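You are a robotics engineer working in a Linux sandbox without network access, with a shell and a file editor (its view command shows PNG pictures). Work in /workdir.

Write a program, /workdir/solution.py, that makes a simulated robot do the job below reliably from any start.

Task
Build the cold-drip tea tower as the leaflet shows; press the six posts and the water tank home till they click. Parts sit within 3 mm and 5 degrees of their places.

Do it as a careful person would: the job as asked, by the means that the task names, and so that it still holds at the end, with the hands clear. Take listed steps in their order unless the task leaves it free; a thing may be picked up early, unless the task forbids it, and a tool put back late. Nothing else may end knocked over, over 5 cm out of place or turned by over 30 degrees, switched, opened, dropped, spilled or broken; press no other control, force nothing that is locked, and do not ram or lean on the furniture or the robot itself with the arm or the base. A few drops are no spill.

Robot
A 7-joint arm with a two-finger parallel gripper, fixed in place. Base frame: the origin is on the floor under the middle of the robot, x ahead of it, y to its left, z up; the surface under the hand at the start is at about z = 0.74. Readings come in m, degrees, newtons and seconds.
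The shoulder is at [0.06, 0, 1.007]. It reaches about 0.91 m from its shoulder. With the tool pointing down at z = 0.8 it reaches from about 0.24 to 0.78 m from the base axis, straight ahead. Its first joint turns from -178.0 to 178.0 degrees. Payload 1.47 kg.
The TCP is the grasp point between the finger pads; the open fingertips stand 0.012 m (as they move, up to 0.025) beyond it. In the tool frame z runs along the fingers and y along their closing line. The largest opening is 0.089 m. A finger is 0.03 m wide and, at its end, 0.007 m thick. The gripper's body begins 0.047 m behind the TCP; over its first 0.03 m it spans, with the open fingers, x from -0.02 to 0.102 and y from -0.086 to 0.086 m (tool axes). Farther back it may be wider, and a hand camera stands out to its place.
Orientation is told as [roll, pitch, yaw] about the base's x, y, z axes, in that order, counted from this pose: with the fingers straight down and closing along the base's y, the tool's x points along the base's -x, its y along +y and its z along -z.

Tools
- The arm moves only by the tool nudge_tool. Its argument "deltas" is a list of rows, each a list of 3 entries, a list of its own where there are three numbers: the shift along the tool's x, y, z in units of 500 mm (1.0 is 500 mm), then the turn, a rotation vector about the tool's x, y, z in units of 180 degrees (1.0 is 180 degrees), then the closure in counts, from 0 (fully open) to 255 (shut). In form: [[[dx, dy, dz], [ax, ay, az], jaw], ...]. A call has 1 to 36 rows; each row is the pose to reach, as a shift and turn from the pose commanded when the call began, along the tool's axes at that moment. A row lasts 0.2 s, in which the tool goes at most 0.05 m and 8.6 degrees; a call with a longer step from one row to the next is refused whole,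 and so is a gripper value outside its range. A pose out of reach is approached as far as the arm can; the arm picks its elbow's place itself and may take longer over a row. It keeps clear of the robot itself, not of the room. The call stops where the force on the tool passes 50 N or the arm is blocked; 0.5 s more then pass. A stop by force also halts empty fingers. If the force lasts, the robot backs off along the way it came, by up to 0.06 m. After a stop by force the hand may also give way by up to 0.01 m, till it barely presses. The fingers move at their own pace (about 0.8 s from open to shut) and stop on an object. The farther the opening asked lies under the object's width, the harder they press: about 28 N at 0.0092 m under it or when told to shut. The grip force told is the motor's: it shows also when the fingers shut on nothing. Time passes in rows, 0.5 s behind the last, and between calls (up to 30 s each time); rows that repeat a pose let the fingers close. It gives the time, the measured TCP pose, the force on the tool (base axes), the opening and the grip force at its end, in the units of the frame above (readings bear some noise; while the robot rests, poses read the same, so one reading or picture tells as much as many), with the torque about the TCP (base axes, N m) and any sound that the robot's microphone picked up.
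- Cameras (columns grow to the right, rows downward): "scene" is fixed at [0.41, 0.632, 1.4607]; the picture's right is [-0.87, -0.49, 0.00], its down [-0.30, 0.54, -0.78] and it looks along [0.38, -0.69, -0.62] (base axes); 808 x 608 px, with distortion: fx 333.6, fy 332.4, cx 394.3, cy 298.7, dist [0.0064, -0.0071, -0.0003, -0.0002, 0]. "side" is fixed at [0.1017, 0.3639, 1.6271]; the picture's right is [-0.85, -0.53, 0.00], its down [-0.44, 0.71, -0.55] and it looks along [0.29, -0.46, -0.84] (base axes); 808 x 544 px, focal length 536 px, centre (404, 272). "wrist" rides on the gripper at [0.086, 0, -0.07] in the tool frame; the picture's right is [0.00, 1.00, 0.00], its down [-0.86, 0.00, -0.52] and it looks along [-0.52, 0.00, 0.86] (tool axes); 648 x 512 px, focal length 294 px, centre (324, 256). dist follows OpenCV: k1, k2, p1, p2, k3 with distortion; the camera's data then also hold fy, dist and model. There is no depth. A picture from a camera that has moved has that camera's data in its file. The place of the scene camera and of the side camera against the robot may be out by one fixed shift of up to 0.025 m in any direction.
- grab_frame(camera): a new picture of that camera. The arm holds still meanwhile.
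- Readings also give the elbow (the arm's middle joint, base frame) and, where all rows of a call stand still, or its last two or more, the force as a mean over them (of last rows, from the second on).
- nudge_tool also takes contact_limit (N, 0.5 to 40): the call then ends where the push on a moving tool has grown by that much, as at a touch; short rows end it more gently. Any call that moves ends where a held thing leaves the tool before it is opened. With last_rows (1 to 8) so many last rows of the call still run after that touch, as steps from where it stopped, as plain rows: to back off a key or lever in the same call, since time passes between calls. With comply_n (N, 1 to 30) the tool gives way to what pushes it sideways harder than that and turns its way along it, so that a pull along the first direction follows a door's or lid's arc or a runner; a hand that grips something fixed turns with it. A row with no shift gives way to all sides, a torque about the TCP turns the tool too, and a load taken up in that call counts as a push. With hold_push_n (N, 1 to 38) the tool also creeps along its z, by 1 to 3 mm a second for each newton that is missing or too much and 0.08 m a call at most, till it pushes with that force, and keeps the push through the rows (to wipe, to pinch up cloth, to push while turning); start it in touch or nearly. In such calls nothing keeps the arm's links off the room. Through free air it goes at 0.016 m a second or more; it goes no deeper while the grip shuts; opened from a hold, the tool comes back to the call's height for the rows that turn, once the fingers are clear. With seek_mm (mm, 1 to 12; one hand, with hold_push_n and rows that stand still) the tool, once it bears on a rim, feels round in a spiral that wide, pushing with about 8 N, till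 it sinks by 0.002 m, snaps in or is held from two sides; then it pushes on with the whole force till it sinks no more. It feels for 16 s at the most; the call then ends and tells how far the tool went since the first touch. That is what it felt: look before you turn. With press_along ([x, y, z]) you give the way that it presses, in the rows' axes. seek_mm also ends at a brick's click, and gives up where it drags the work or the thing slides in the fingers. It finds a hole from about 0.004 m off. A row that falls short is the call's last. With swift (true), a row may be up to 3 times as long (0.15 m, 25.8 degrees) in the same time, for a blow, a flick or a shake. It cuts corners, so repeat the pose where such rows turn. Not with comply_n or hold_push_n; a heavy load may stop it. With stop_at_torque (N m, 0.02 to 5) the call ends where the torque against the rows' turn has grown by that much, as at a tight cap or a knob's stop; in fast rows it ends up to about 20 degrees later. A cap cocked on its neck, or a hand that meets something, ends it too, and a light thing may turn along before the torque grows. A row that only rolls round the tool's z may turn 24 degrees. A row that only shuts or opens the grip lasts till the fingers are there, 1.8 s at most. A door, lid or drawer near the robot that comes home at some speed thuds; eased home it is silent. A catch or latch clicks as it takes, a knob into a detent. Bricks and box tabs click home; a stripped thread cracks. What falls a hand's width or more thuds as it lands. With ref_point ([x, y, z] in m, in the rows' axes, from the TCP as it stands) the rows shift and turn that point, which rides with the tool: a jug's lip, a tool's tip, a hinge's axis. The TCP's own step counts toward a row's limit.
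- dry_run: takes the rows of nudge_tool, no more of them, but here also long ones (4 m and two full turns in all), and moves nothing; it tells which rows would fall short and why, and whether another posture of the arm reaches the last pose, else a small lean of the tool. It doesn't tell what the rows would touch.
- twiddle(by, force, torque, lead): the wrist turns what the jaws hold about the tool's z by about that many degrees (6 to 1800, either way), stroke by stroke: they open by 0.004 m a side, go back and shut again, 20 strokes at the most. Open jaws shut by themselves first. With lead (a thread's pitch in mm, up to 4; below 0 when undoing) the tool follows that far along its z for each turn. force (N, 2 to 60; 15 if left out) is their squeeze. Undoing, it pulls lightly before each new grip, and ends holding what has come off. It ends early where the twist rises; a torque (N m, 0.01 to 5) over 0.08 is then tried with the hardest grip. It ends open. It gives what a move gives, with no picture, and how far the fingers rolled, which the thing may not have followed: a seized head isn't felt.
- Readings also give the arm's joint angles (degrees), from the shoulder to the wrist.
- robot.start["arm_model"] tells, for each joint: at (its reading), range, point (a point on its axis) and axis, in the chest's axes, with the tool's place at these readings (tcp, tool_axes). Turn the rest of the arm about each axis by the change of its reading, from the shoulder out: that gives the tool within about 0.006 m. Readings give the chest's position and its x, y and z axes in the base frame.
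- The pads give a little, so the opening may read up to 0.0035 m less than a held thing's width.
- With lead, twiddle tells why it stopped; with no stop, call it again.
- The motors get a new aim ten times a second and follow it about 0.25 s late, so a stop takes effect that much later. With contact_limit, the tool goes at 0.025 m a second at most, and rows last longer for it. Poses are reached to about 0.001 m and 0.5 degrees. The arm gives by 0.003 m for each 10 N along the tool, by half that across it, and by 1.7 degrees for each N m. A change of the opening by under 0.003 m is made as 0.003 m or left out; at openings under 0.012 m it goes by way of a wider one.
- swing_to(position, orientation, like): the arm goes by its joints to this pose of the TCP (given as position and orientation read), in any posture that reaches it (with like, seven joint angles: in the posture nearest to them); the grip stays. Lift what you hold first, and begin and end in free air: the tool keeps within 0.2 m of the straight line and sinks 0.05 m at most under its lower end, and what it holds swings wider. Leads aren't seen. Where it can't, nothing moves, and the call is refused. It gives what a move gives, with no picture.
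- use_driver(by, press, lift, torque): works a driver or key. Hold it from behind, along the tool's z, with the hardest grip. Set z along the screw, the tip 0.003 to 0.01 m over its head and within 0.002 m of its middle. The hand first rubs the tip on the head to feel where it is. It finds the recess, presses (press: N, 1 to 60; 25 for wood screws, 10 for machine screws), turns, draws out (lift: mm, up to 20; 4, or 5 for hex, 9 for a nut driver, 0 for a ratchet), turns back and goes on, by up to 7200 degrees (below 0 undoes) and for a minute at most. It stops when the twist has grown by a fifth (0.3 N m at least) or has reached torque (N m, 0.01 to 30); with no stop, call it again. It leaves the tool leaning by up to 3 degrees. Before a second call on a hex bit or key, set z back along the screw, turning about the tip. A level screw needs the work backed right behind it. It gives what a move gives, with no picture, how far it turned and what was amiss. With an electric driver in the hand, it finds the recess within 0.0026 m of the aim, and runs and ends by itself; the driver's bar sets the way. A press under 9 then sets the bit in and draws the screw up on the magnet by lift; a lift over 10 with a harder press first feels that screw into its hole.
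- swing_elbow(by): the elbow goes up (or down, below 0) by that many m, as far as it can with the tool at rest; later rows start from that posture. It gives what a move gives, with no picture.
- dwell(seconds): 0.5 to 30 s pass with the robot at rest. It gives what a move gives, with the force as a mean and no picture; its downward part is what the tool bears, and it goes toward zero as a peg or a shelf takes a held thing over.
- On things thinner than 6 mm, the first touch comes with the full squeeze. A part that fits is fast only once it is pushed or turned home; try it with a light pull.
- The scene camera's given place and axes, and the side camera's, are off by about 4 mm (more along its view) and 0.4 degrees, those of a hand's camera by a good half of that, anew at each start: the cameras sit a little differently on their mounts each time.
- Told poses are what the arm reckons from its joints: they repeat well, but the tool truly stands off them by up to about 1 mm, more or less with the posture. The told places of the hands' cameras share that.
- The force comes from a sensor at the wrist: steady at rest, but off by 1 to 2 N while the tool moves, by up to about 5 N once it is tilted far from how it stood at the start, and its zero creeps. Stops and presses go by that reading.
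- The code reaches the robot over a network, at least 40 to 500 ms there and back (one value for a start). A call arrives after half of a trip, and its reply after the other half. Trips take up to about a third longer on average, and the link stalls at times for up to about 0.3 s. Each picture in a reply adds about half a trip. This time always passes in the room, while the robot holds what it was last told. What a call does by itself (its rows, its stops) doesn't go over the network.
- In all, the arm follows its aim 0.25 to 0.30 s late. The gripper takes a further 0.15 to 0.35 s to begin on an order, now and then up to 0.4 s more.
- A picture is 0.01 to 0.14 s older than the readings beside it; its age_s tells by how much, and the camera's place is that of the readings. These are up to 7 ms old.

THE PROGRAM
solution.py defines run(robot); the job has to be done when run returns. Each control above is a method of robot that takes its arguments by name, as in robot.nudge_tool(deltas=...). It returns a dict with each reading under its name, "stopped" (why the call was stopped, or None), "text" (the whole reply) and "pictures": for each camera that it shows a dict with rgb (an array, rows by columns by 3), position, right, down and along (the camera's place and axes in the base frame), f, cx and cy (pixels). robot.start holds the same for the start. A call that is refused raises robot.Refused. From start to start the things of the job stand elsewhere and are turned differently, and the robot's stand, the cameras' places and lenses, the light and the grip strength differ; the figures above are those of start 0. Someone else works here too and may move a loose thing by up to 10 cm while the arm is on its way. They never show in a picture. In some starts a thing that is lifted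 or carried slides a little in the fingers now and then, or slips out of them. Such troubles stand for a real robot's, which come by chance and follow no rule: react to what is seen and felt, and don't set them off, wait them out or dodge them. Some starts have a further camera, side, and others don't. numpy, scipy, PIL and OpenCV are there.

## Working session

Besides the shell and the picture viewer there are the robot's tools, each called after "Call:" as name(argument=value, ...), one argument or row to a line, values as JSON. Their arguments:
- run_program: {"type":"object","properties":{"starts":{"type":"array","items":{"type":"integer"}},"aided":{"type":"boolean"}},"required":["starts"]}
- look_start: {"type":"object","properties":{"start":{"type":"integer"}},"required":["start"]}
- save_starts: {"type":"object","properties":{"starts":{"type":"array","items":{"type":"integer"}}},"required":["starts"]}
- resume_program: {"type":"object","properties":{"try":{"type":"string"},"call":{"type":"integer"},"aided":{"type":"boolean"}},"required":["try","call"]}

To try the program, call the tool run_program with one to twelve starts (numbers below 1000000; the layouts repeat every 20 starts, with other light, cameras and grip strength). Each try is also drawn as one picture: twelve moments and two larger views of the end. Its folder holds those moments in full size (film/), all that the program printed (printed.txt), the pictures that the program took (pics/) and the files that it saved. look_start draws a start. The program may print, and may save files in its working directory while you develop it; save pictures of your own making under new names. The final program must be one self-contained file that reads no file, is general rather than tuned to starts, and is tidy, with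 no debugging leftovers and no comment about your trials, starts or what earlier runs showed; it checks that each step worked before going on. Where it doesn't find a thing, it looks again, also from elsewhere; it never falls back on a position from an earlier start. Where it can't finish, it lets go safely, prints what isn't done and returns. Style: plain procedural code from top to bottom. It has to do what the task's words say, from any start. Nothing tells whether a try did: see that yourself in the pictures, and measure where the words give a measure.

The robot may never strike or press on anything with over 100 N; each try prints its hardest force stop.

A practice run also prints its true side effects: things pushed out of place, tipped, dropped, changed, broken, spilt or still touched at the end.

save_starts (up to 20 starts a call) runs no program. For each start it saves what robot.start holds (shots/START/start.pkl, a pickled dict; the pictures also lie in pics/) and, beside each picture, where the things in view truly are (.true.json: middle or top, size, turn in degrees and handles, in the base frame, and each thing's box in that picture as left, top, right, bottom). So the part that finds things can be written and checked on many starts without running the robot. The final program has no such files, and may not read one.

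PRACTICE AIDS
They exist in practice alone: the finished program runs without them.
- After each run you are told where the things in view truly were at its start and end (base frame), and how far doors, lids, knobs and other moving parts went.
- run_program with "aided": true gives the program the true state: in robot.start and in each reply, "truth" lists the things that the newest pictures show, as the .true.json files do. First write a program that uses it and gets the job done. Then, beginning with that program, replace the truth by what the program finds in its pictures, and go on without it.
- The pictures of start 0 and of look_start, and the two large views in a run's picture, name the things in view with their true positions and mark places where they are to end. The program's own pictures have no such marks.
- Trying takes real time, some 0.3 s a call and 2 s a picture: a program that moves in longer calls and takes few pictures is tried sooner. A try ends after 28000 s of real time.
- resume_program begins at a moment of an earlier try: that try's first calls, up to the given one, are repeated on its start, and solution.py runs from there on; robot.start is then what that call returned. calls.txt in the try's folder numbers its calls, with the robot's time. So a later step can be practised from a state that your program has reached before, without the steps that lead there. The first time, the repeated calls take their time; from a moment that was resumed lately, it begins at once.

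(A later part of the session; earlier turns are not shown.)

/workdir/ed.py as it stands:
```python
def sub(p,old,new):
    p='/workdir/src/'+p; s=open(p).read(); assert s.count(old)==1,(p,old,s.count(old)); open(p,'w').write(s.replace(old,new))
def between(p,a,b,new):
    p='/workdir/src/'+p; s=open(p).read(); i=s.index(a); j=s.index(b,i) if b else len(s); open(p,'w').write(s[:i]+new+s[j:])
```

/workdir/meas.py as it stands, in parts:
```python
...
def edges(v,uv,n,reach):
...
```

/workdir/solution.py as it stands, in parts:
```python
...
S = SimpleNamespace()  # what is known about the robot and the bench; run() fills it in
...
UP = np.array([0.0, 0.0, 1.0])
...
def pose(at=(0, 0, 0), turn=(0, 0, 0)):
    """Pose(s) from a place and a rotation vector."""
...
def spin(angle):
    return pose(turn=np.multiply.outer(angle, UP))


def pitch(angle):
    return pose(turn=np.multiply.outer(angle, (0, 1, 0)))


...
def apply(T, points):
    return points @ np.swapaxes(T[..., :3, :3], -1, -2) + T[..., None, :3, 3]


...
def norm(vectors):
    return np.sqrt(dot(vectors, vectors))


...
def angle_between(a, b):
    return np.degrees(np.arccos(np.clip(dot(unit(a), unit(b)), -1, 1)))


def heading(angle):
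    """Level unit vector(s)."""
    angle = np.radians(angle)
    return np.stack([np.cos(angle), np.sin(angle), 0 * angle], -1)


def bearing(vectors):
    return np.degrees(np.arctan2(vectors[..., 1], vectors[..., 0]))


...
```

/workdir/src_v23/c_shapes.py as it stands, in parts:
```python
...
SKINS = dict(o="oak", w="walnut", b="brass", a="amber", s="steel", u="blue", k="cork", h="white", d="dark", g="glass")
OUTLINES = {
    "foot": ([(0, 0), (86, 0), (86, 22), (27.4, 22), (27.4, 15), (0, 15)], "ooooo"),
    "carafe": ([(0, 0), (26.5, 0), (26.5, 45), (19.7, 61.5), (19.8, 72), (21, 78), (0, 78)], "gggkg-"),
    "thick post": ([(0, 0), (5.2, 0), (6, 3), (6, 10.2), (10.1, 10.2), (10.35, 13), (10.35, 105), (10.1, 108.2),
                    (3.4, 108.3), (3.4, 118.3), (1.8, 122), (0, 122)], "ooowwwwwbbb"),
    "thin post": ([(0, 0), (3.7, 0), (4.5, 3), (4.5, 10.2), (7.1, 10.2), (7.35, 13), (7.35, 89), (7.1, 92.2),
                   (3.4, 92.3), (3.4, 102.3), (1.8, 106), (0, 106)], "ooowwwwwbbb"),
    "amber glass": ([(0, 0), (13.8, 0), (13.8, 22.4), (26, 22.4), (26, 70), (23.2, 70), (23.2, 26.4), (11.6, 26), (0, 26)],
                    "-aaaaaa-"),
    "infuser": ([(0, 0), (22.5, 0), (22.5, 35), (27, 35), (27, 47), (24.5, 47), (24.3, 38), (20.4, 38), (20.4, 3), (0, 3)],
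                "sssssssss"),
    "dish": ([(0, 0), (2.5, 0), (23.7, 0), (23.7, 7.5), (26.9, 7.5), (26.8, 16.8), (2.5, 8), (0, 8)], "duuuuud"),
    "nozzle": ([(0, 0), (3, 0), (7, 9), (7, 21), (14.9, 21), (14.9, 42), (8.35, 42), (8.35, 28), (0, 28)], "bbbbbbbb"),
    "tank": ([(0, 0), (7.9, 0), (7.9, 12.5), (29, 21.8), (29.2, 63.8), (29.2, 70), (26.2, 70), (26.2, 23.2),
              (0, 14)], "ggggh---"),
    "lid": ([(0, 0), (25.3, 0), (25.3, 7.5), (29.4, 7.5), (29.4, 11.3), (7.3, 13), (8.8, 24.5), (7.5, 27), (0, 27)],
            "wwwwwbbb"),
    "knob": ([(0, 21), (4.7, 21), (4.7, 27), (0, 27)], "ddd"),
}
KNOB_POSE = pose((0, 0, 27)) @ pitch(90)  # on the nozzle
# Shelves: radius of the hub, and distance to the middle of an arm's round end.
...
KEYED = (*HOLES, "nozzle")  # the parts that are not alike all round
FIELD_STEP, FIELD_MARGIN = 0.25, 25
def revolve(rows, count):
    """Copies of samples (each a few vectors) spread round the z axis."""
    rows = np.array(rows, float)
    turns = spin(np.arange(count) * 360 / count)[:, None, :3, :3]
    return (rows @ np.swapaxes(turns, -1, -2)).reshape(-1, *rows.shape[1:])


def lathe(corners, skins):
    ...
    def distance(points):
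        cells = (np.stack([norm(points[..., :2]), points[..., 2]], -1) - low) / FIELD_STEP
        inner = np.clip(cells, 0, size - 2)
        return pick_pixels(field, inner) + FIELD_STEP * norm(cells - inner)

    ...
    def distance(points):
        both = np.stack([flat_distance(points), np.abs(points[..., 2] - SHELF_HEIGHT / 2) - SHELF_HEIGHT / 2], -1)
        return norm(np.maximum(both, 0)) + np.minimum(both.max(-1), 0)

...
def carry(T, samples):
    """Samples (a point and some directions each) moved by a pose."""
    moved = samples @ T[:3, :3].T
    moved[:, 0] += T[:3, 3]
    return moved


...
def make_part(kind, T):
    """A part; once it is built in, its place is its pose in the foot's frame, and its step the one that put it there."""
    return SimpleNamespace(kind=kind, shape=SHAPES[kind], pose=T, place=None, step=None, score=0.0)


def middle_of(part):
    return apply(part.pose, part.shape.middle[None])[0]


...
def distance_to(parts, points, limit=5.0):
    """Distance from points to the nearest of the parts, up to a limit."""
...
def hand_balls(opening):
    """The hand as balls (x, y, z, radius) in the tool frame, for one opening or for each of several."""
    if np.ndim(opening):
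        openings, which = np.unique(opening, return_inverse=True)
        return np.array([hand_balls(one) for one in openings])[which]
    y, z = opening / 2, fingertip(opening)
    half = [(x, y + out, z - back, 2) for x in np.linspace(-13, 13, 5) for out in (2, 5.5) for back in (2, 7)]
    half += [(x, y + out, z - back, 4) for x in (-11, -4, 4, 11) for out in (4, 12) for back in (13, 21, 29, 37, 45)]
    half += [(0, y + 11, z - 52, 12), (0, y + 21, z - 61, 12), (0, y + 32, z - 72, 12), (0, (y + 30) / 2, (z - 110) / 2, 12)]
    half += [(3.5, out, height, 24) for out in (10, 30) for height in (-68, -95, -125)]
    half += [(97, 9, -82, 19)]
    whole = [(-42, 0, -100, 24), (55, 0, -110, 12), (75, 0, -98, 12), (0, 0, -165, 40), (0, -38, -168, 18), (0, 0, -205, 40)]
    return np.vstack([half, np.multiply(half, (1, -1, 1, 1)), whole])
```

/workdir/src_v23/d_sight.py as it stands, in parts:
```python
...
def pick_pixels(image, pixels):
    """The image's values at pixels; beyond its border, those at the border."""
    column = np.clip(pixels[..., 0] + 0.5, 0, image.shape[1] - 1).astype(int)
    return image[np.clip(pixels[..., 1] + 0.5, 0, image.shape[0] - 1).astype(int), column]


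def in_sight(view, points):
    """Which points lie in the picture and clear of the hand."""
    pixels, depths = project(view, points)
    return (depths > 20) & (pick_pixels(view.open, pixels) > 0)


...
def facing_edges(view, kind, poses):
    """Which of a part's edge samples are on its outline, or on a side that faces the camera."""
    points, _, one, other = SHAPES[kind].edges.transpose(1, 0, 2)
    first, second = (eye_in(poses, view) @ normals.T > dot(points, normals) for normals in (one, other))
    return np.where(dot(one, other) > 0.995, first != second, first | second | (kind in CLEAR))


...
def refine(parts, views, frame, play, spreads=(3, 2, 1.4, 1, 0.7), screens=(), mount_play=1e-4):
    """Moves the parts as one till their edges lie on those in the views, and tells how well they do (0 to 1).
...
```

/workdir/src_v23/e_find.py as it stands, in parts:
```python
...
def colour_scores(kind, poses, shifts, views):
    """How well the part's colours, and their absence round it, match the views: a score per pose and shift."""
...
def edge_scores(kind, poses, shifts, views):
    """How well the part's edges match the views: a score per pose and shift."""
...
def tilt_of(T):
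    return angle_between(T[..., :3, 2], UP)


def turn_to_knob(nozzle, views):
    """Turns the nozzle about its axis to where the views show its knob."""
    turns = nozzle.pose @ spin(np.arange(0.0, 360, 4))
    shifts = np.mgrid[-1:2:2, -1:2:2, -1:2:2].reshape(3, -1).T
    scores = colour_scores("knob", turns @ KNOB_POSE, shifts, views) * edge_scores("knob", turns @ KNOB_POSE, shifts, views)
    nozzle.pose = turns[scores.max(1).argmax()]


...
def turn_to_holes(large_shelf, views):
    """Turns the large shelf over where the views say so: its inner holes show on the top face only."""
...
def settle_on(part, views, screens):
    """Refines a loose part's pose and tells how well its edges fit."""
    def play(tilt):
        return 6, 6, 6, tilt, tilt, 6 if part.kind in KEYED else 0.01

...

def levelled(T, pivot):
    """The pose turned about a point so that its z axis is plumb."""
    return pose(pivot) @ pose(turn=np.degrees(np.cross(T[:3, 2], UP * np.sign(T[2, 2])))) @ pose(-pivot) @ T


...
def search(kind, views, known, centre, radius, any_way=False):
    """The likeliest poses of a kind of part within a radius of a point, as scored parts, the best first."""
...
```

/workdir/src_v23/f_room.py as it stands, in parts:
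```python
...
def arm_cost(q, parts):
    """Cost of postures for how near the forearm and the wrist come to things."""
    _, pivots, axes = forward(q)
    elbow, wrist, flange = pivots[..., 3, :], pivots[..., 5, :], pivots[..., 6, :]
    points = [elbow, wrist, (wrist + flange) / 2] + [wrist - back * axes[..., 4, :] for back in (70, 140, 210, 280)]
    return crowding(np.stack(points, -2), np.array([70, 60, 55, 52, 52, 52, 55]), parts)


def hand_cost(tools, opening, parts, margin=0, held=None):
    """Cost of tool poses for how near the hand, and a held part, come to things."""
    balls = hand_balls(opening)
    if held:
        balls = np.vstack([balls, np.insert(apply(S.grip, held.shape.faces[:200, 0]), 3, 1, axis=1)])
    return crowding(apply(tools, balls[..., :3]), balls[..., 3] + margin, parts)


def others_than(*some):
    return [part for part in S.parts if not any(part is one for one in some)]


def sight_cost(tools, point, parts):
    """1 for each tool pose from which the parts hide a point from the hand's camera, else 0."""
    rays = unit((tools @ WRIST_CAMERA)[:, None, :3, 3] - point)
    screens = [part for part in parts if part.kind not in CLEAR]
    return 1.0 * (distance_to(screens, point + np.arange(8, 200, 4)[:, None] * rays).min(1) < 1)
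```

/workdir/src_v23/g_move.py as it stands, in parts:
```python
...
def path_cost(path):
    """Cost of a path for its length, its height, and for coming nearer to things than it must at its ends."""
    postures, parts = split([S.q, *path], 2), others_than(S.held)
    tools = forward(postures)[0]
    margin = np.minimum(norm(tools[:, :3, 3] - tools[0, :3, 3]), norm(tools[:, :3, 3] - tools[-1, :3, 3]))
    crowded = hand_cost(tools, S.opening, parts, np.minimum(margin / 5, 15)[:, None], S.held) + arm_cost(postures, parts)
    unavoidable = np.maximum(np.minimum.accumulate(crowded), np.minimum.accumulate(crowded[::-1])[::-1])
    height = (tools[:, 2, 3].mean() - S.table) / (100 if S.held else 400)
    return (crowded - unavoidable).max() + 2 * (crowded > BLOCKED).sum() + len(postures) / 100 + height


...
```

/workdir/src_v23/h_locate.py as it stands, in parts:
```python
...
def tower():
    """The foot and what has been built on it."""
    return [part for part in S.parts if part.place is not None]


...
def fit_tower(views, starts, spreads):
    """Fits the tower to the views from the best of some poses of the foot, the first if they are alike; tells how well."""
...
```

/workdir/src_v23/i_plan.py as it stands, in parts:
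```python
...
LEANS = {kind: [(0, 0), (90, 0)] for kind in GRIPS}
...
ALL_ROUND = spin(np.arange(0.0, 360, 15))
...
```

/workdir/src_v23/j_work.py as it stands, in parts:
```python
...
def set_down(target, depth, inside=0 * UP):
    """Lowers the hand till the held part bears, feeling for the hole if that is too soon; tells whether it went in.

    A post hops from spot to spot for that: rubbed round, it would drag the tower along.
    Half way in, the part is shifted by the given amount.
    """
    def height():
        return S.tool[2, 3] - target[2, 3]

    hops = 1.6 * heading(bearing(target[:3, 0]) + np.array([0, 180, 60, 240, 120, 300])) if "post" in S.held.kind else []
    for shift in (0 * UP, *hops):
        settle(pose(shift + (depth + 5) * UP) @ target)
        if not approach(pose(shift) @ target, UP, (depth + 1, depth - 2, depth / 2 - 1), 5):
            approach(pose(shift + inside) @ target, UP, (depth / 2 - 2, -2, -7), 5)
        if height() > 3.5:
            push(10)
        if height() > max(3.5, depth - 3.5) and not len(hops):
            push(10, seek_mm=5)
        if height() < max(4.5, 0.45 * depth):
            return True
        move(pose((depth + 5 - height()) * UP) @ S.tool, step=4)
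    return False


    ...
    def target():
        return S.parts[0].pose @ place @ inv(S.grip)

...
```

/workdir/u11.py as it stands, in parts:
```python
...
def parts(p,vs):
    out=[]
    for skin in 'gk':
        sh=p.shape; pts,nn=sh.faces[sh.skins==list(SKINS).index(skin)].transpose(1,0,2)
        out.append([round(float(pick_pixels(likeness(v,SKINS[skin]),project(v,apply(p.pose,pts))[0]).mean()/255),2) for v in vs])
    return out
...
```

```bash
cd /workdir; cat runs/01[3-9]*/printed.txt runs/02*/printed.txt | grep -v "real time" | sort | uniq -c | sort -rn | head -50; awk 'length>120' src/[a-w]_*.py | wc -l; awk 'length>125' src/[a-w]_*.py | wc -l
```

```text
     36 The tower is built.
     19 Trying again: the arm finds no way.
     11 Trying again: the thick post slipped out of the fingers.
     11 Trying again: the fingers did not close on the thick post.
      9 Trying again: there is no free way for the arm.
      9 Trying again: the hand met something on its way to the thick post.
      7 Trying again: there is no way to take the thin post.
      7 Trying again: the thin post is not in sight.
      7 Trying again: the tank is not in sight.
      6 Trying again: the hand met something on its way to the tank.
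      6 Trying again: the dish slipped out of the fingers.
      5 Trying again: the thin post slipped out of the fingers.
      5 Trying again: the thick post is no longer where it was.
      5 Trying again: the hand met something on its way to the nozzle.
      5 Trying again: the carafe slipped out of the fingers.
      4 Trying again: the hand met something on its way to the carafe.
      4 Trying again: the fingers did not close on the tank.
      3 Trying again: there is no way to take the carafe.
      3 Trying again: the fingers did not close on the carafe.
      3 Trying again: the carafe is no longer where it was.
      2 Trying again: there is no way to take the tank.
      2 Trying again: the tank slipped out of the fingers.
      2 Trying again: the small shelf slipped out of the fingers.
      2 Trying again: the nozzle slipped out of the fingers.
      2 Trying again: the lid slipped out of the fingers.
      2 Trying again: the fingers did not close on the dish.
      2 Trying again: the amber glass is no longer where it was.
      2 Stopping: the thin post could not be put in. Not built in: thin post, small shelf, nozzle, tank, lid.
      2 Stopping: the thick post could not be put in. Not built in: thick post, large shelf, amber glass, infuser, dish, thin post, thin post, thin post, small shelf, nozzle, tank, lid.
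      2 Stopping: the tank could not be put in. Not built in: tank, lid.
      1 solution.py:1303: UserWarning: Gimbal lock detected. Setting third angle to zero since it is not possible to uniquely determine all angles.
      1 Trying again: there is no way to take the dish.
      1 Trying again: the thin post does not sit in its place.
      1 Trying again: the tank is no longer where it was.
      1 Trying again: the tank does not sit in its place.
      1 Trying again: the small shelf does not go in.
      1 Trying again: the lid is no longer where it was.
      1 Trying again: the large shelf is no longer where it was.
      1 Trying again: the infuser is no longer where it was.
      1 Trying again: the hand met something on its way to the large shelf.
      1 Trying again: the hand cannot put the thin post down there.
      1 Trying again: the fingers did not close on the large shelf.
      1 Trying again: the amber glass slipped out of the fingers.
      1 Stopping: the thin post could not be put in.
      1 Stopping: the tank could not be put in.
      1 Stopping: the carafe could not be put in. Not built in: carafe, thick post, thick post, thick post, large shelf, amber glass, infuser, dish, thin post, thin post, thin post, small shelf, nozzle, tank, lid.
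      1 Stopping: the amber glass could not be put in. Not built in: amber glass, infuser, dish, thin post, thin post, thin post, small shelf, nozzle, tank, lid.
      1 Not built in: thin post, small shelf, nozzle, tank, lid.
      1 Not built in: tank, lid.
      1   travel(near_posture(pose((depth + 30) * UP) @ tools[best], postures[best]))
29
5
```

```bash
cd /workdir; grep -l "thick post is no longer" runs/*/printed.txt; for d in runs/01[3-9]* runs/02*; do echo "$d: $(tail -3 $d/printed.txt | grep -v 'real time' | tail -1 | cut -c1-90) [$(grep -c 'Trying' $d/printed.txt)]"; done; awk 'length>120 {print FILENAME": "FNR": "length}' src/[a-w]_*.py | tr '\n' ';'
```

```text
runs/019_start96/printed.txt
runs/013_start40:  [0]
runs/013_start41: The tower is built. [0]
runs/013_start42:  [0]
runs/013_start43:  [0]
runs/013_start44: The tower is built. [1]
runs/013_start45:  [0]
runs/013_start47: The tower is built. [2]
runs/013_start48: Stopping: the thin post could not be put in. Not built in: thin post, small shelf, nozzle, [11]
runs/013_start49: Stopping: the tank could not be put in. Not built in: tank, lid. [8]
runs/013_start66: Stopping: the thin post could not be put in. Not built in: thin post, small shelf, nozzle, [8]
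runs/014_start49:  [0]
runs/015_start63: The tower is built. [0]
runs/015_start65: The tower is built. [0]
runs/015_start70: Stopping: the amber glass could not be put in. Not built in: amber glass, infuser, dish, t [10]
runs/015_start72: The tower is built. [2]
runs/015_start74: The tower is built. [1]
runs/015_start77: The tower is built. [1]
runs/016_start60:  [0]
runs/016_start61:  [0]
runs/017_start77:  [0]
runs/018_start80: The tower is built. [14]
runs/018_start82: The tower is built. [0]
runs/018_start90: The tower is built. [0]
runs/018_start91: The tower is built. [3]
runs/018_start93: The tower is built. [4]
runs/018_start95: The tower is built. [0]
runs/019_start84: Stopping: the tank could not be put in. Not built in: tank, lid. [21]
runs/019_start86: Stopping: the thick post could not be put in. Not built in: thick post, large shelf, amber [10]
runs/019_start96: Stopping: the thick post could not be put in. Not built in: thick post, large shelf, amber [15]
runs/019_start99: Stopping: the carafe could not be put in. Not built in: carafe, thick post, thick post, th [13]
runs/020_start104: The tower is built. [0]
runs/020_start70: The tower is built. [1]
runs/020_start72: The tower is built. [1]
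runs/020_start80: The tower is built. [0]
runs/020_start91: The tower is built. [2]
runs/020_start93: The tower is built. [2]
runs/021_start106: The tower is built. [1]
runs/021_start108: The tower is built. [1]
runs/021_start109: The tower is built. [0]
runs/021_start115: Not built in: tank, lid. [8]
runs/021_start116: The tower is built. [0]
runs/021_start93: Not built in: thin post, small shelf, nozzle, tank, lid. [8]
runs/022_start121: The tower is built. [0]
runs/022_start122: The tower is built. [1]
runs/022_start123: The tower is built. [1]
runs/022_start125: The tower is built. [3]
runs/022_start127: The tower is built. [0]
runs/022_start134: The tower is built. [0]
runs/023_start135: The tower is built. [1]
runs/023_start137: The tower is built. [0]
runs/023_start138: The tower is built. [0]
runs/023_start139: The tower is built. [1]
runs/023_start141: The tower is built. [0]
runs/023_start142: The tower is built. [0]
src/c_shapes.py: 15: 123;src/c_shapes.py: 17: 123;src/c_shapes.py: 71: 126;src/c_shapes.py: 75: 123;src/c_shapes.py: 76: 122;src/c_shapes.py: 152: 121;src/c_shapes.py: 187: 125;src/c_shapes.py: 190: 125;src/d_sight.py: 54: 122;src/d_sight.py: 71: 123;src/e_find.py: 76: 128;src/e_find.py: 137: 130;src/e_find.py: 171: 124;src/e_find.py: 201: 124;src/e_find.py: 250: 121;src/f_room.py: 45: 123;src/g_move.py: 156: 121;src/g_move.py: 207: 123;src/h_locate.py: 5: 122;src/h_locate.py: 11: 125;src/h_locate.py: 65: 123;src/h_locate.py: 69: 124;src/h_locate.py: 80: 125;src/h_locate.py: 87: 127;src/h_locate.py: 157: 123;src/h_locate.py: 173: 123;src/i_plan.py: 89: 125;src/i_plan.py: 91: 128;src/j_work.py: 85: 121;
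```

```bash
cd /workdir; cat src/z_drop.py; awk 'length>120 {print FILENAME":"FNR": "$0}' src/[a-w]_*.py
```

```text
# test add-on: lets parts fall / turns them over
RNG=[None]; DONE=set(); SEG=[0,0]
CONF=eval(open('/workdir/drops.txt').read())
def rng():
    if RNG[0] is None: RNG[0]=np.random.default_rng(int(abs(S.robot.start['joint angles'][0])*1000+S.green[2]*1e5))
    return RNG[0]
_travel=travel; _carry=carry_to; DROP=[None]
def travel(goal):
    DROP[0]=None
    if S.held and id(S.held) not in DONE and (S.held.kind,len(tower())) not in DONE:
        DONE.add((S.held.kind,len(tower())))
        if rng().random()<CONF['drop'].get(S.held.kind,0):
            DROP[0]=[S.tool[:3,3],rng().uniform(.15,.8)*norm(forward(goal)[0][:3,3]-S.tool[:3,3])]
    _travel(goal)
def carry_to(q):
    if DROP[0]:
        ps=np.linspace(S.q,q,20); far=norm(forward(ps)[0][:,:3,3]-DROP[0][0])>DROP[0][1]
        if far.any():
            DROP[0]=None; _carry(ps[far.argmax()]); p=S.held; S.held=None
            say('DROP',p.kind,middle_of(p)); way=unit(forward(q)[0][:3,3]-S.tool[:3,3])
            S.jaw=int(255*(1-(S.width+5)/89)); move(pose(50*way)@S.tool,step=12)
            S.held=p; give_up_grip()
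    _carry(q)
_work=work_on
def work_on(step):
    global resting_places
    if step.kind in CONF['flip'] and step.kind not in DONE:
        DONE.add(step.kind); part=part_for(step); views=locate(part); old=resting_places; best=None
        grasps,widths,gc=grasps_of(part.kind); starts=part.pose@same_poses(part.kind); others=others_than(part)
        taking,postures,openings=access(starts[:,None]@grasps,widths,others,40)
        spot=middle_of(make_part(part.kind,next(old(part))[0,0])); spot[2]=S.table
        for lean in CONF['flip'][step.kind]:
            turns=ALL_ROUND[::2]@pitch(-lean)@pose(-part.shape.middle); turns[:,2,3]-=apply(turns,part.shape.edges[:,0])[...,2].min(1)
            rests=(pose(spot)@turns)[:,None]@same_poses(part.kind)[::12]
            c=access(rests[:,:,None]@grasps,widths,others,40)[0].min(1)+taking.min(0)+gc/3
            say('FLIP',lean,c.min())
            if c.min()<60:
                r,g=np.unravel_index(c.argmin(),c.shape); s=taking[:,g].argmin()
                take(part,SimpleNamespace(start=starts[s],grasp=grasps[g],width=widths[g],posture=postures[s,g],opening=openings[s,g]),views)
                put_aside(rests[r]); S.failures=1
                return False
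    return _work(step)
src/c_shapes.py:15:     "amber glass": ([(0, 0), (13.8, 0), (13.8, 22.4), (26, 22.4), (26, 70), (23.2, 70), (23.2, 26.4), (11.6, 26), (0, 26)],
src/c_shapes.py:17:     "infuser": ([(0, 0), (22.5, 0), (22.5, 35), (27, 35), (27, 47), (24.5, 47), (24.3, 38), (20.4, 38), (20.4, 3), (0, 3)],
src/c_shapes.py:71:                     edges.append(revolve([[point, ways[k], *apply(spin(np.array([2.5, -2.5])), normals[k:k + 1])[:, 0]]], 72))
src/c_shapes.py:75:     solid = cv2.fillPoly(np.zeros(size[::-1].astype(int), np.uint8), [np.int32(np.round((section - low) / FIELD_STEP))], 1)
src/c_shapes.py:76:     field = FIELD_STEP * (cv2.distanceTransform(1 - solid, cv2.DIST_L2, 0) - cv2.distanceTransform(solid, cv2.DIST_L2, 0))
src/c_shapes.py:152:     """A part; once it is built in, its place is its pose in the foot's frame, and its step the one that put it there."""
src/c_shapes.py:187:     half += [(0, y + 11, z - 52, 12), (0, y + 21, z - 61, 12), (0, y + 32, z - 72, 12), (0, (y + 30) / 2, (z - 110) / 2, 12)]
src/c_shapes.py:190:     whole = [(-42, 0, -100, 24), (55, 0, -110, 12), (75, 0, -98, 12), (0, 0, -165, 40), (0, -38, -168, 18), (0, 0, -205, 40)]
src/d_sight.py:54:     return in_sight(view, points) & (distance_to(screens, points[:, None] + steps[:, None] * rays[:, None]).min(1) > -0.6)
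src/d_sight.py:71:     edges = np.vstack([carry(part.pose, part.shape.edges[facing_edges(view, part.kind, part.pose), :2]) for part in parts])
src/e_find.py:76:         turns = np.vstack([spin(np.arange(count) * 360 / count) @ pitch(tilt) for tilt, count in zip(tilts, counts)]) @ spin(90)
src/e_find.py:137:             real &= shape.distance(beyond + np.linspace(-1, 1, 6)[:, None, None, None] * shape.radius * sight[:, None]).min(0) > 2
src/e_find.py:171:     scores = colour_scores("knob", turns @ KNOB_POSE, shifts, views) * edge_scores("knob", turns @ KNOB_POSE, shifts, views)
src/e_find.py:201:     return refine([part], views, part.pose @ pose(part.shape.middle), play(0.01 if level else 8), (2, 1.4, 1, 0.7), screens)
src/e_find.py:250:             scores *= scores == ndimage.maximum_filter(scores.reshape(-1, 15, 15, 3), (1, 9, 9, 5)).reshape(scores.shape)
src/f_room.py:45:     """Cost of sets of balls for coming near the bench, the robot's own uprights, the clutter, past bumps and the parts."""
src/g_move.py:156:     crowded = hand_cost(tools, S.opening, parts, np.minimum(margin / 5, 15)[:, None], S.held) + arm_cost(postures, parts)
src/g_move.py:207:     costs += ((angle_between(rays, -UP) - 32) / 20) ** 2 + 3 * sight_cost(tools, point, parts) + norm(turns[:, :3, 3]) / 70
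src/h_locate.py:5: SEARCH_ORDER = ("large shelf", "small shelf", "lid", *["thick post"] * 3, *["thin post"] * 3, "infuser", "nozzle", "tank",
src/h_locate.py:11:     """Whether a part's score will do. Glass shows less well, and a little less will do once looking again has not helped."""
src/h_locate.py:65:     """Fits the tower to the views from the best of some poses of the foot, the first if they are alike; tells how well."""
src/h_locate.py:69:         fits.append((refine(tower(), views, foot.pose, (5, 5, 0.3, 0.01, 0.01, 4), spreads) - 0.02 * bool(fits), foot.pose))
src/h_locate.py:80:         fit_tower(views, [foot.pose] + [found.pose for found in search("foot", views, [], middle_of(foot), 130)[:2]], (3, 2))
src/h_locate.py:87:         fit = refine([make_part(part.kind, part.pose)], views, part.pose, np.repeat([0.7, 0.01], 3), (2, 1), others_than(part))
src/h_locate.py:157:     """Updates the tower's pose from a view, going by the parts that take the step's part; tells whether it is in place."""
src/h_locate.py:173:     """A shift within a joint's play from where a part is taken up towards the foot's axis, so that plays do not add up."""
src/i_plan.py:89:     costs = np.abs(norm((spots - S.shoulder)[..., :2]) - 480) / 3 - np.minimum(room, 60) + norm(spots - middle_of(part)) / 20
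src/i_plan.py:91:     turns = np.vstack([ALL_ROUND[::2] @ pitch(tilt) @ spin(turn) for tilt, turn in LEANS[part.kind]]) @ pose(-part.shape.middle)
src/j_work.py:85:     hops = 1.6 * heading(bearing(target[:3, 0]) + np.array([0, 180, 60, 240, 120, 300])) if "post" in S.held.kind else []
```

```bash
cd /workdir; export OMP_NUM_THREADS=1 OPENBLAS_NUM_THREADS=1; cat > e3.py <<'EOF'
from ed import *
c='c_shapes.py'
between(c,'OUTLINES = {','KNOB_POSE','''OUTLINES = {
    "foot": ([(0, 0), (86, 0), (86, 22), (27.4, 22), (27.4, 15), (0, 15)], "ooooo"),
    "carafe": ([(0, 0), (26.5, 0), (26.5, 45), (19.7, 61.5), (19.8, 72), (21, 78), (0, 78)], "gggkg-"),
    "thick post": ([(0, 0), (5.2, 0), (6, 3), (6, 10.2), (10.1, 10.2), (10.35, 13), (10.35, 105), (10.1, 108.2),
                    (3.4, 108.3), (3.4, 118.3), (1.8, 122), (0, 122)], "ooowwwwwbbb"),
    "thin post": ([(0, 0), (3.7, 0), (4.5, 3), (4.5, 10.2), (7.1, 10.2), (7.35, 13), (7.35, 89), (7.1, 92.2),
                   (3.4, 92.3), (3.4, 102.3), (1.8, 106), (0, 106)], "ooowwwwwbbb"),
    "amber glass": ([(0, 0), (13.8, 0), (13.8, 22.4), (26, 22.4), (26, 70), (23.2, 70), (23.2, 26.4), (11.6, 26),
                     (0, 26)], "-aaaaaa-"),
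    "infuser": ([(0, 0), (22.5, 0), (22.5, 35), (27, 35), (27, 47), (24.5, 47), (24.3, 38), (20.4, 38), (20.4, 3),
                 (0, 3)], "sssssssss"),
    "dish": ([(0, 0), (2.5, 0), (23.7, 0), (23.7, 7.5), (26.9, 7.5), (26.8, 16.8), (2.5, 8), (0, 8)], "duuuuud"),
    "nozzle": ([(0, 0), (3, 0), (7, 9), (7, 21), (14.9, 21), (14.9, 42), (8.35, 42), (8.35, 28), (0, 28)], "bbbbbbbb"),
    "tank": ([(0, 0), (7.9, 0), (7.9, 12.5), (29, 21.8), (29.2, 63.8), (29.2, 70), (26.2, 70), (26.2, 23.2),
              (0, 14)], "ggggh---"),
    "lid": ([(0, 0), (25.3, 0), (25.3, 7.5), (29.4, 7.5), (29.4, 11.3), (7.3, 13), (8.8, 24.5), (7.5, 27), (0, 27)],
            "wwwwwbbb"),
    "knob": ([(0, 21), (4.7, 21), (4.7, 27), (0, 27)], "ddd"),
}
''')
sub(c,'''                    edges.append(revolve([[point, ways[k], *apply(spin(np.array([2.5, -2.5])), normals[k:k + 1])[:, 0]]], 72))
''','''                    sides = apply(spin(np.array([2.5, -2.5])), normals[k:k + 1])[:, 0]
                    edges.append(revolve([[point, ways[k], *sides]], 72))
''')
sub(c,'''    solid = cv2.fillPoly(np.zeros(size[::-1].astype(int), np.uint8), [np.int32(np.round((section - low) / FIELD_STEP))], 1)
    field = FIELD_STEP * (cv2.distanceTransform(1 - solid, cv2.DIST_L2, 0) - cv2.distanceTransform(solid, cv2.DIST_L2, 0))
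''','''    solid = np.zeros(size[::-1].astype(int), np.uint8)
    cv2.fillPoly(solid, [np.int32(np.round((section - low) / FIELD_STEP))], 1)
    field = cv2.distanceTransform(1 - solid, cv2.DIST_L2, 0) - cv2.distanceTransform(solid, cv2.DIST_L2, 0)
''')
sub(c,'return pick_pixels(field, inner) + FIELD_STEP * norm(cells - inner)','return FIELD_STEP * (pick_pixels(field, inner) + norm(cells - inner))')
sub(c,'''"""A part; once it is built in, its place is its pose in the foot's frame, and its step the one that put it there."""''',
 '''"""A part. Once it is built in, place is its pose in the foot's frame, and step the one that put it there."""''')
between(c,'    half += [(0, y + 11, z - 52, 12)','    return np.vstack([half','''    half += [(0, y + 11, z - 52, 12), (0, y + 21, z - 61, 12), (0, y + 32, z - 72, 12)]
    half += [(0, (y + 30) / 2, (z - 110) / 2, 12), (97, 9, -82, 19)]
    half += [(3.5, out, height, 24) for out in (10, 30) for height in (-68, -95, -125)]
    whole = [(-42, 0, -100, 24), (55, 0, -110, 12), (75, 0, -98, 12)]
    whole += [(0, 0, -165, 40), (0, -38, -168, 18), (0, 0, -205, 40)]
''')
d='d_sight.py'
sub(d,'''    return in_sight(view, points) & (distance_to(screens, points[:, None] + steps[:, None] * rays[:, None]).min(1) > -0.6)
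''','''    gaps = distance_to(screens, points[:, None] + steps[:, None] * rays[:, None]).min(1)
    return in_sight(view, points) & (gaps > -0.6)
''')
sub(d,'''    edges = np.vstack([carry(part.pose, part.shape.edges[facing_edges(view, part.kind, part.pose), :2]) for part in parts])
''','''    edges = np.vstack([carry(part.pose, part.shape.edges[facing_edges(view, part.kind, part.pose), :2])
                       for part in parts])
''')
e='e_find.py'
sub(e,'''        turns = np.vstack([spin(np.arange(count) * 360 / count) @ pitch(tilt) for tilt, count in zip(tilts, counts)]) @ spin(90)
''','''        turns = np.vstack([spin(np.arange(count) * 360 / count) @ pitch(tilt) @ spin(90)
                           for tilt, count in zip(tilts, counts)])
''')
sub(e,'''            real &= shape.distance(beyond + np.linspace(-1, 1, 6)[:, None, None, None] * shape.radius * sight[:, None]).min(0) > 2
''','''            rays = beyond + np.linspace(-1, 1, 6)[:, None, None, None] * shape.radius * sight[:, None]
            real &= shape.distance(rays).min(0) > 2
''')
sub(e,'''    scores = colour_scores("knob", turns @ KNOB_POSE, shifts, views) * edge_scores("knob", turns @ KNOB_POSE, shifts, views)
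''','''    knobs = turns @ KNOB_POSE
    scores = colour_scores("knob", knobs, shifts, views) * edge_scores("knob", knobs, shifts, views)
''')
between(e,'''    def play(tilt):''','def levelled','''    def fit(tilt_play, spreads):
        play = 6, 6, 6, tilt_play, tilt_play, 6 if part.kind in KEYED else 0.01
        return refine([part], views, part.pose @ pose(part.shape.middle), play, spreads, screens)

    fit(8, (5, 3, 2, 1.4))
    if part.kind == "nozzle":
        turn_to_knob(part, views)
    if part.kind == "large shelf":
        turn_to_holes(part, views)
    level = min(tilt_of(part.pose), 180 - tilt_of(part.pose)) < 6
    if level:
        part.pose = levelled(part.pose, middle_of(part))
    return fit(0.01 if level else 8, (2, 1.4, 1, 0.7))


''')
sub(e,'''            scores *= scores == ndimage.maximum_filter(scores.reshape(-1, 15, 15, 3), (1, 9, 9, 5)).reshape(scores.shape)
''','''            peaks = ndimage.maximum_filter(scores.reshape(-1, 15, 15, 3), (1, 9, 9, 5))
            scores *= scores == peaks.reshape(scores.shape)
''')
sub('f_room.py','''"""Cost of sets of balls for coming near the bench, the robot's own uprights, the clutter, past bumps and the parts."""''',
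 '''"""Cost of sets of balls for coming near the bench, the robot's stand, the clutter, past bumps and the parts."""''')
g='g_move.py'
sub(g,'''    margin = np.minimum(norm(tools[:, :3, 3] - tools[0, :3, 3]), norm(tools[:, :3, 3] - tools[-1, :3, 3]))
    crowded = hand_cost(tools, S.opening, parts, np.minimum(margin / 5, 15)[:, None], S.held) + arm_cost(postures, parts)
''','''    from_ends = np.minimum(norm(tools[:, :3, 3] - tools[0, :3, 3]), norm(tools[:, :3, 3] - tools[-1, :3, 3]))
    margins = np.minimum(from_ends / 5, 15)[:, None]
    crowded = hand_cost(tools, S.opening, parts, margins, S.held) + arm_cost(postures, parts)
''')
sub(g,'''    costs += ((angle_between(rays, -UP) - 32) / 20) ** 2 + 3 * sight_cost(tools, point, parts) + norm(turns[:, :3, 3]) / 70
''','''    costs += ((angle_between(rays, -UP) - 32) / 20) ** 2 + norm(turns[:, :3, 3]) / 70
    costs += 3 * sight_cost(tools, point, parts)
''')
h='h_locate.py'
between(h,'SEARCH_ORDER =','SURE =','''SEARCH_ORDER = ("large shelf", "small shelf", "lid", *["thick post"] * 3, *["thin post"] * 3, "infuser", "nozzle",
                "tank", "dish", "amber glass", "carafe")
''')
sub(h,'''"""Whether a part's score will do. Glass shows less well, and a little less will do once looking again has not helped."""''',
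 '''"""Whether a part's score will do. Less will do for glass, and once looking again has not helped."""''')
sub(h,'''"""Fits the tower to the views from the best of some poses of the foot, the first if they are alike; tells how well."""''',
 '''"""Fits the tower to the views from the best of some poses of the foot, rather the first; tells how well."""''')
sub(h,'''        fits.append((refine(tower(), views, foot.pose, (5, 5, 0.3, 0.01, 0.01, 4), spreads) - 0.02 * bool(fits), foot.pose))
''','''        fit = refine(tower(), views, foot.pose, (5, 5, 0.3, 0.01, 0.01, 4), spreads)
        fits.append((fit - 0.02 * bool(fits), foot.pose))
''')
sub(h,'''        fit_tower(views, [foot.pose] + [found.pose for found in search("foot", views, [], middle_of(foot), 130)[:2]], (3, 2))
''','''        guesses = search("foot", views, [], middle_of(foot), 130)[:2]
        fit_tower(views, [guess.pose for guess in (foot, *guesses)], (3, 2))
''')
sub(h,'''        fit = refine([make_part(part.kind, part.pose)], views, part.pose, np.repeat([0.7, 0.01], 3), (2, 1), others_than(part))
''','''        copy = make_part(part.kind, part.pose)
        fit = refine([copy], views, part.pose, np.repeat([0.7, 0.01], 3), (2, 1), others_than(part))
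''')
sub(h,'''"""Updates the tower's pose from a view, going by the parts that take the step's part; tells whether it is in place."""''',
 '''"""Updates the tower's pose from a view, going by what takes the step's part; tells whether it is in place."""''')
sub(h,'''"""A shift within a joint's play from where a part is taken up towards the foot's axis, so that plays do not add up."""''',
 '''"""A shift towards the foot's axis, within the play of a joint, so that the plays do not add up."""''')
i='i_plan.py'
sub(i,'''    costs = np.abs(norm((spots - S.shoulder)[..., :2]) - 480) / 3 - np.minimum(room, 60) + norm(spots - middle_of(part)) / 20
''','''    costs = np.abs(norm((spots - S.shoulder)[..., :2]) - 480) / 3 + norm(spots - middle_of(part)) / 20
    costs -= np.minimum(room, 60)
''')
sub(i,'''    turns = np.vstack([ALL_ROUND[::2] @ pitch(tilt) @ spin(turn) for tilt, turn in LEANS[part.kind]]) @ pose(-part.shape.middle)
''','''    turns = np.vstack([ALL_ROUND[::2] @ pitch(tilt) @ spin(turn) @ pose(-part.shape.middle)
                       for tilt, turn in LEANS[part.kind]])
''')
j='j_work.py'
sub(j,'''    hops = 1.6 * heading(bearing(target[:3, 0]) + np.array([0, 180, 60, 240, 120, 300])) if "post" in S.held.kind else []
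''','''    hops = []
    if "post" in S.held.kind:
        hops = list(1.6 * heading(bearing(target[:3, 0]) + np.array([0, 180, 60, 240, 120, 300])))
''')
sub(j,'and not len(hops):','and not hops:')
EOF
python e3.py; sh build.sh; awk 'length>120' solution.py; wc -l solution.py; time python a.py 30 31 2>&1 | tail -40
```

```text
1708 solution.py
30 69s  |larg 0.62 > 0.25[small] |smal 0.49 > 0.24- |lid 0.65 > 0.36- |thic 0.48 > 0.48 |thic 0.48 > 0.47 |thic 0.47 > 0.30- |thin 0.46 > 0.45 |thin 0.45 > 0.45 |thin 0.46 > 0.31- |infu 0.59 > 0.31[tank] |nozz 0.66 > 0.29- |tank 0.49(1,27) > 0.29- |dish 0.77 |ambe 0.53 > 0.40- |cara 0.35 > 0.21-
31 76s  |larg 0.65 > 0.39[small] |smal 0.73 > 0.26- |lid 0.69 > 0.39- |thic 0.56 > 0.55 |thic 0.55 > 0.53 |thic 0.55 > 0.32- |thin 0.55 > 0.53 |thin 0.53 > 0.43 |thin 0.44 > 0.32- |infu 0.66 > 0.28- |nozz 0.76 > 0.26- |tank 0.55 > 0.23- |dish 0.80 > 0.32(31,8) |ambe 0.55 > 0.37- |cara 0.50 > 0.18-
real	2m27.114s
user	2m26.577s
sys	0m0.515s
```

```bash
cd /workdir; echo "dict(drop={'thick post':.35,'thin post':.35,'carafe':.5,'amber glass':.5,'infuser':.5,'nozzle':.5,'tank':.5,'small shelf':.4,'large shelf':.4,'dish':.4,'lid':.5},flip={})" > drops.txt
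sed -i 's/DROP\[0\]=\[S.tool\[:3,3\],rng().uniform(.15,.8)\*norm(forward(goal)\[0\]\[:3,3\]-S.tool\[:3,3\])\]/DROP[0]=[S.tool[:3,3],min(rng().uniform(10,200),.7*norm(forward(goal)[0][:3,3]-S.tool[:3,3]))]/' src/z_drop.py; grep -n "DROP\[0\]=\[" src/z_drop.py; sh build.sh "src/z_debug.py src/z_drop.py"
```

```text
15:            DROP[0]=[S.tool[:3,3],min(rng().uniform(10,200),.7*norm(forward(goal)[0][:3,3]-S.tool[:3,3]))]
```

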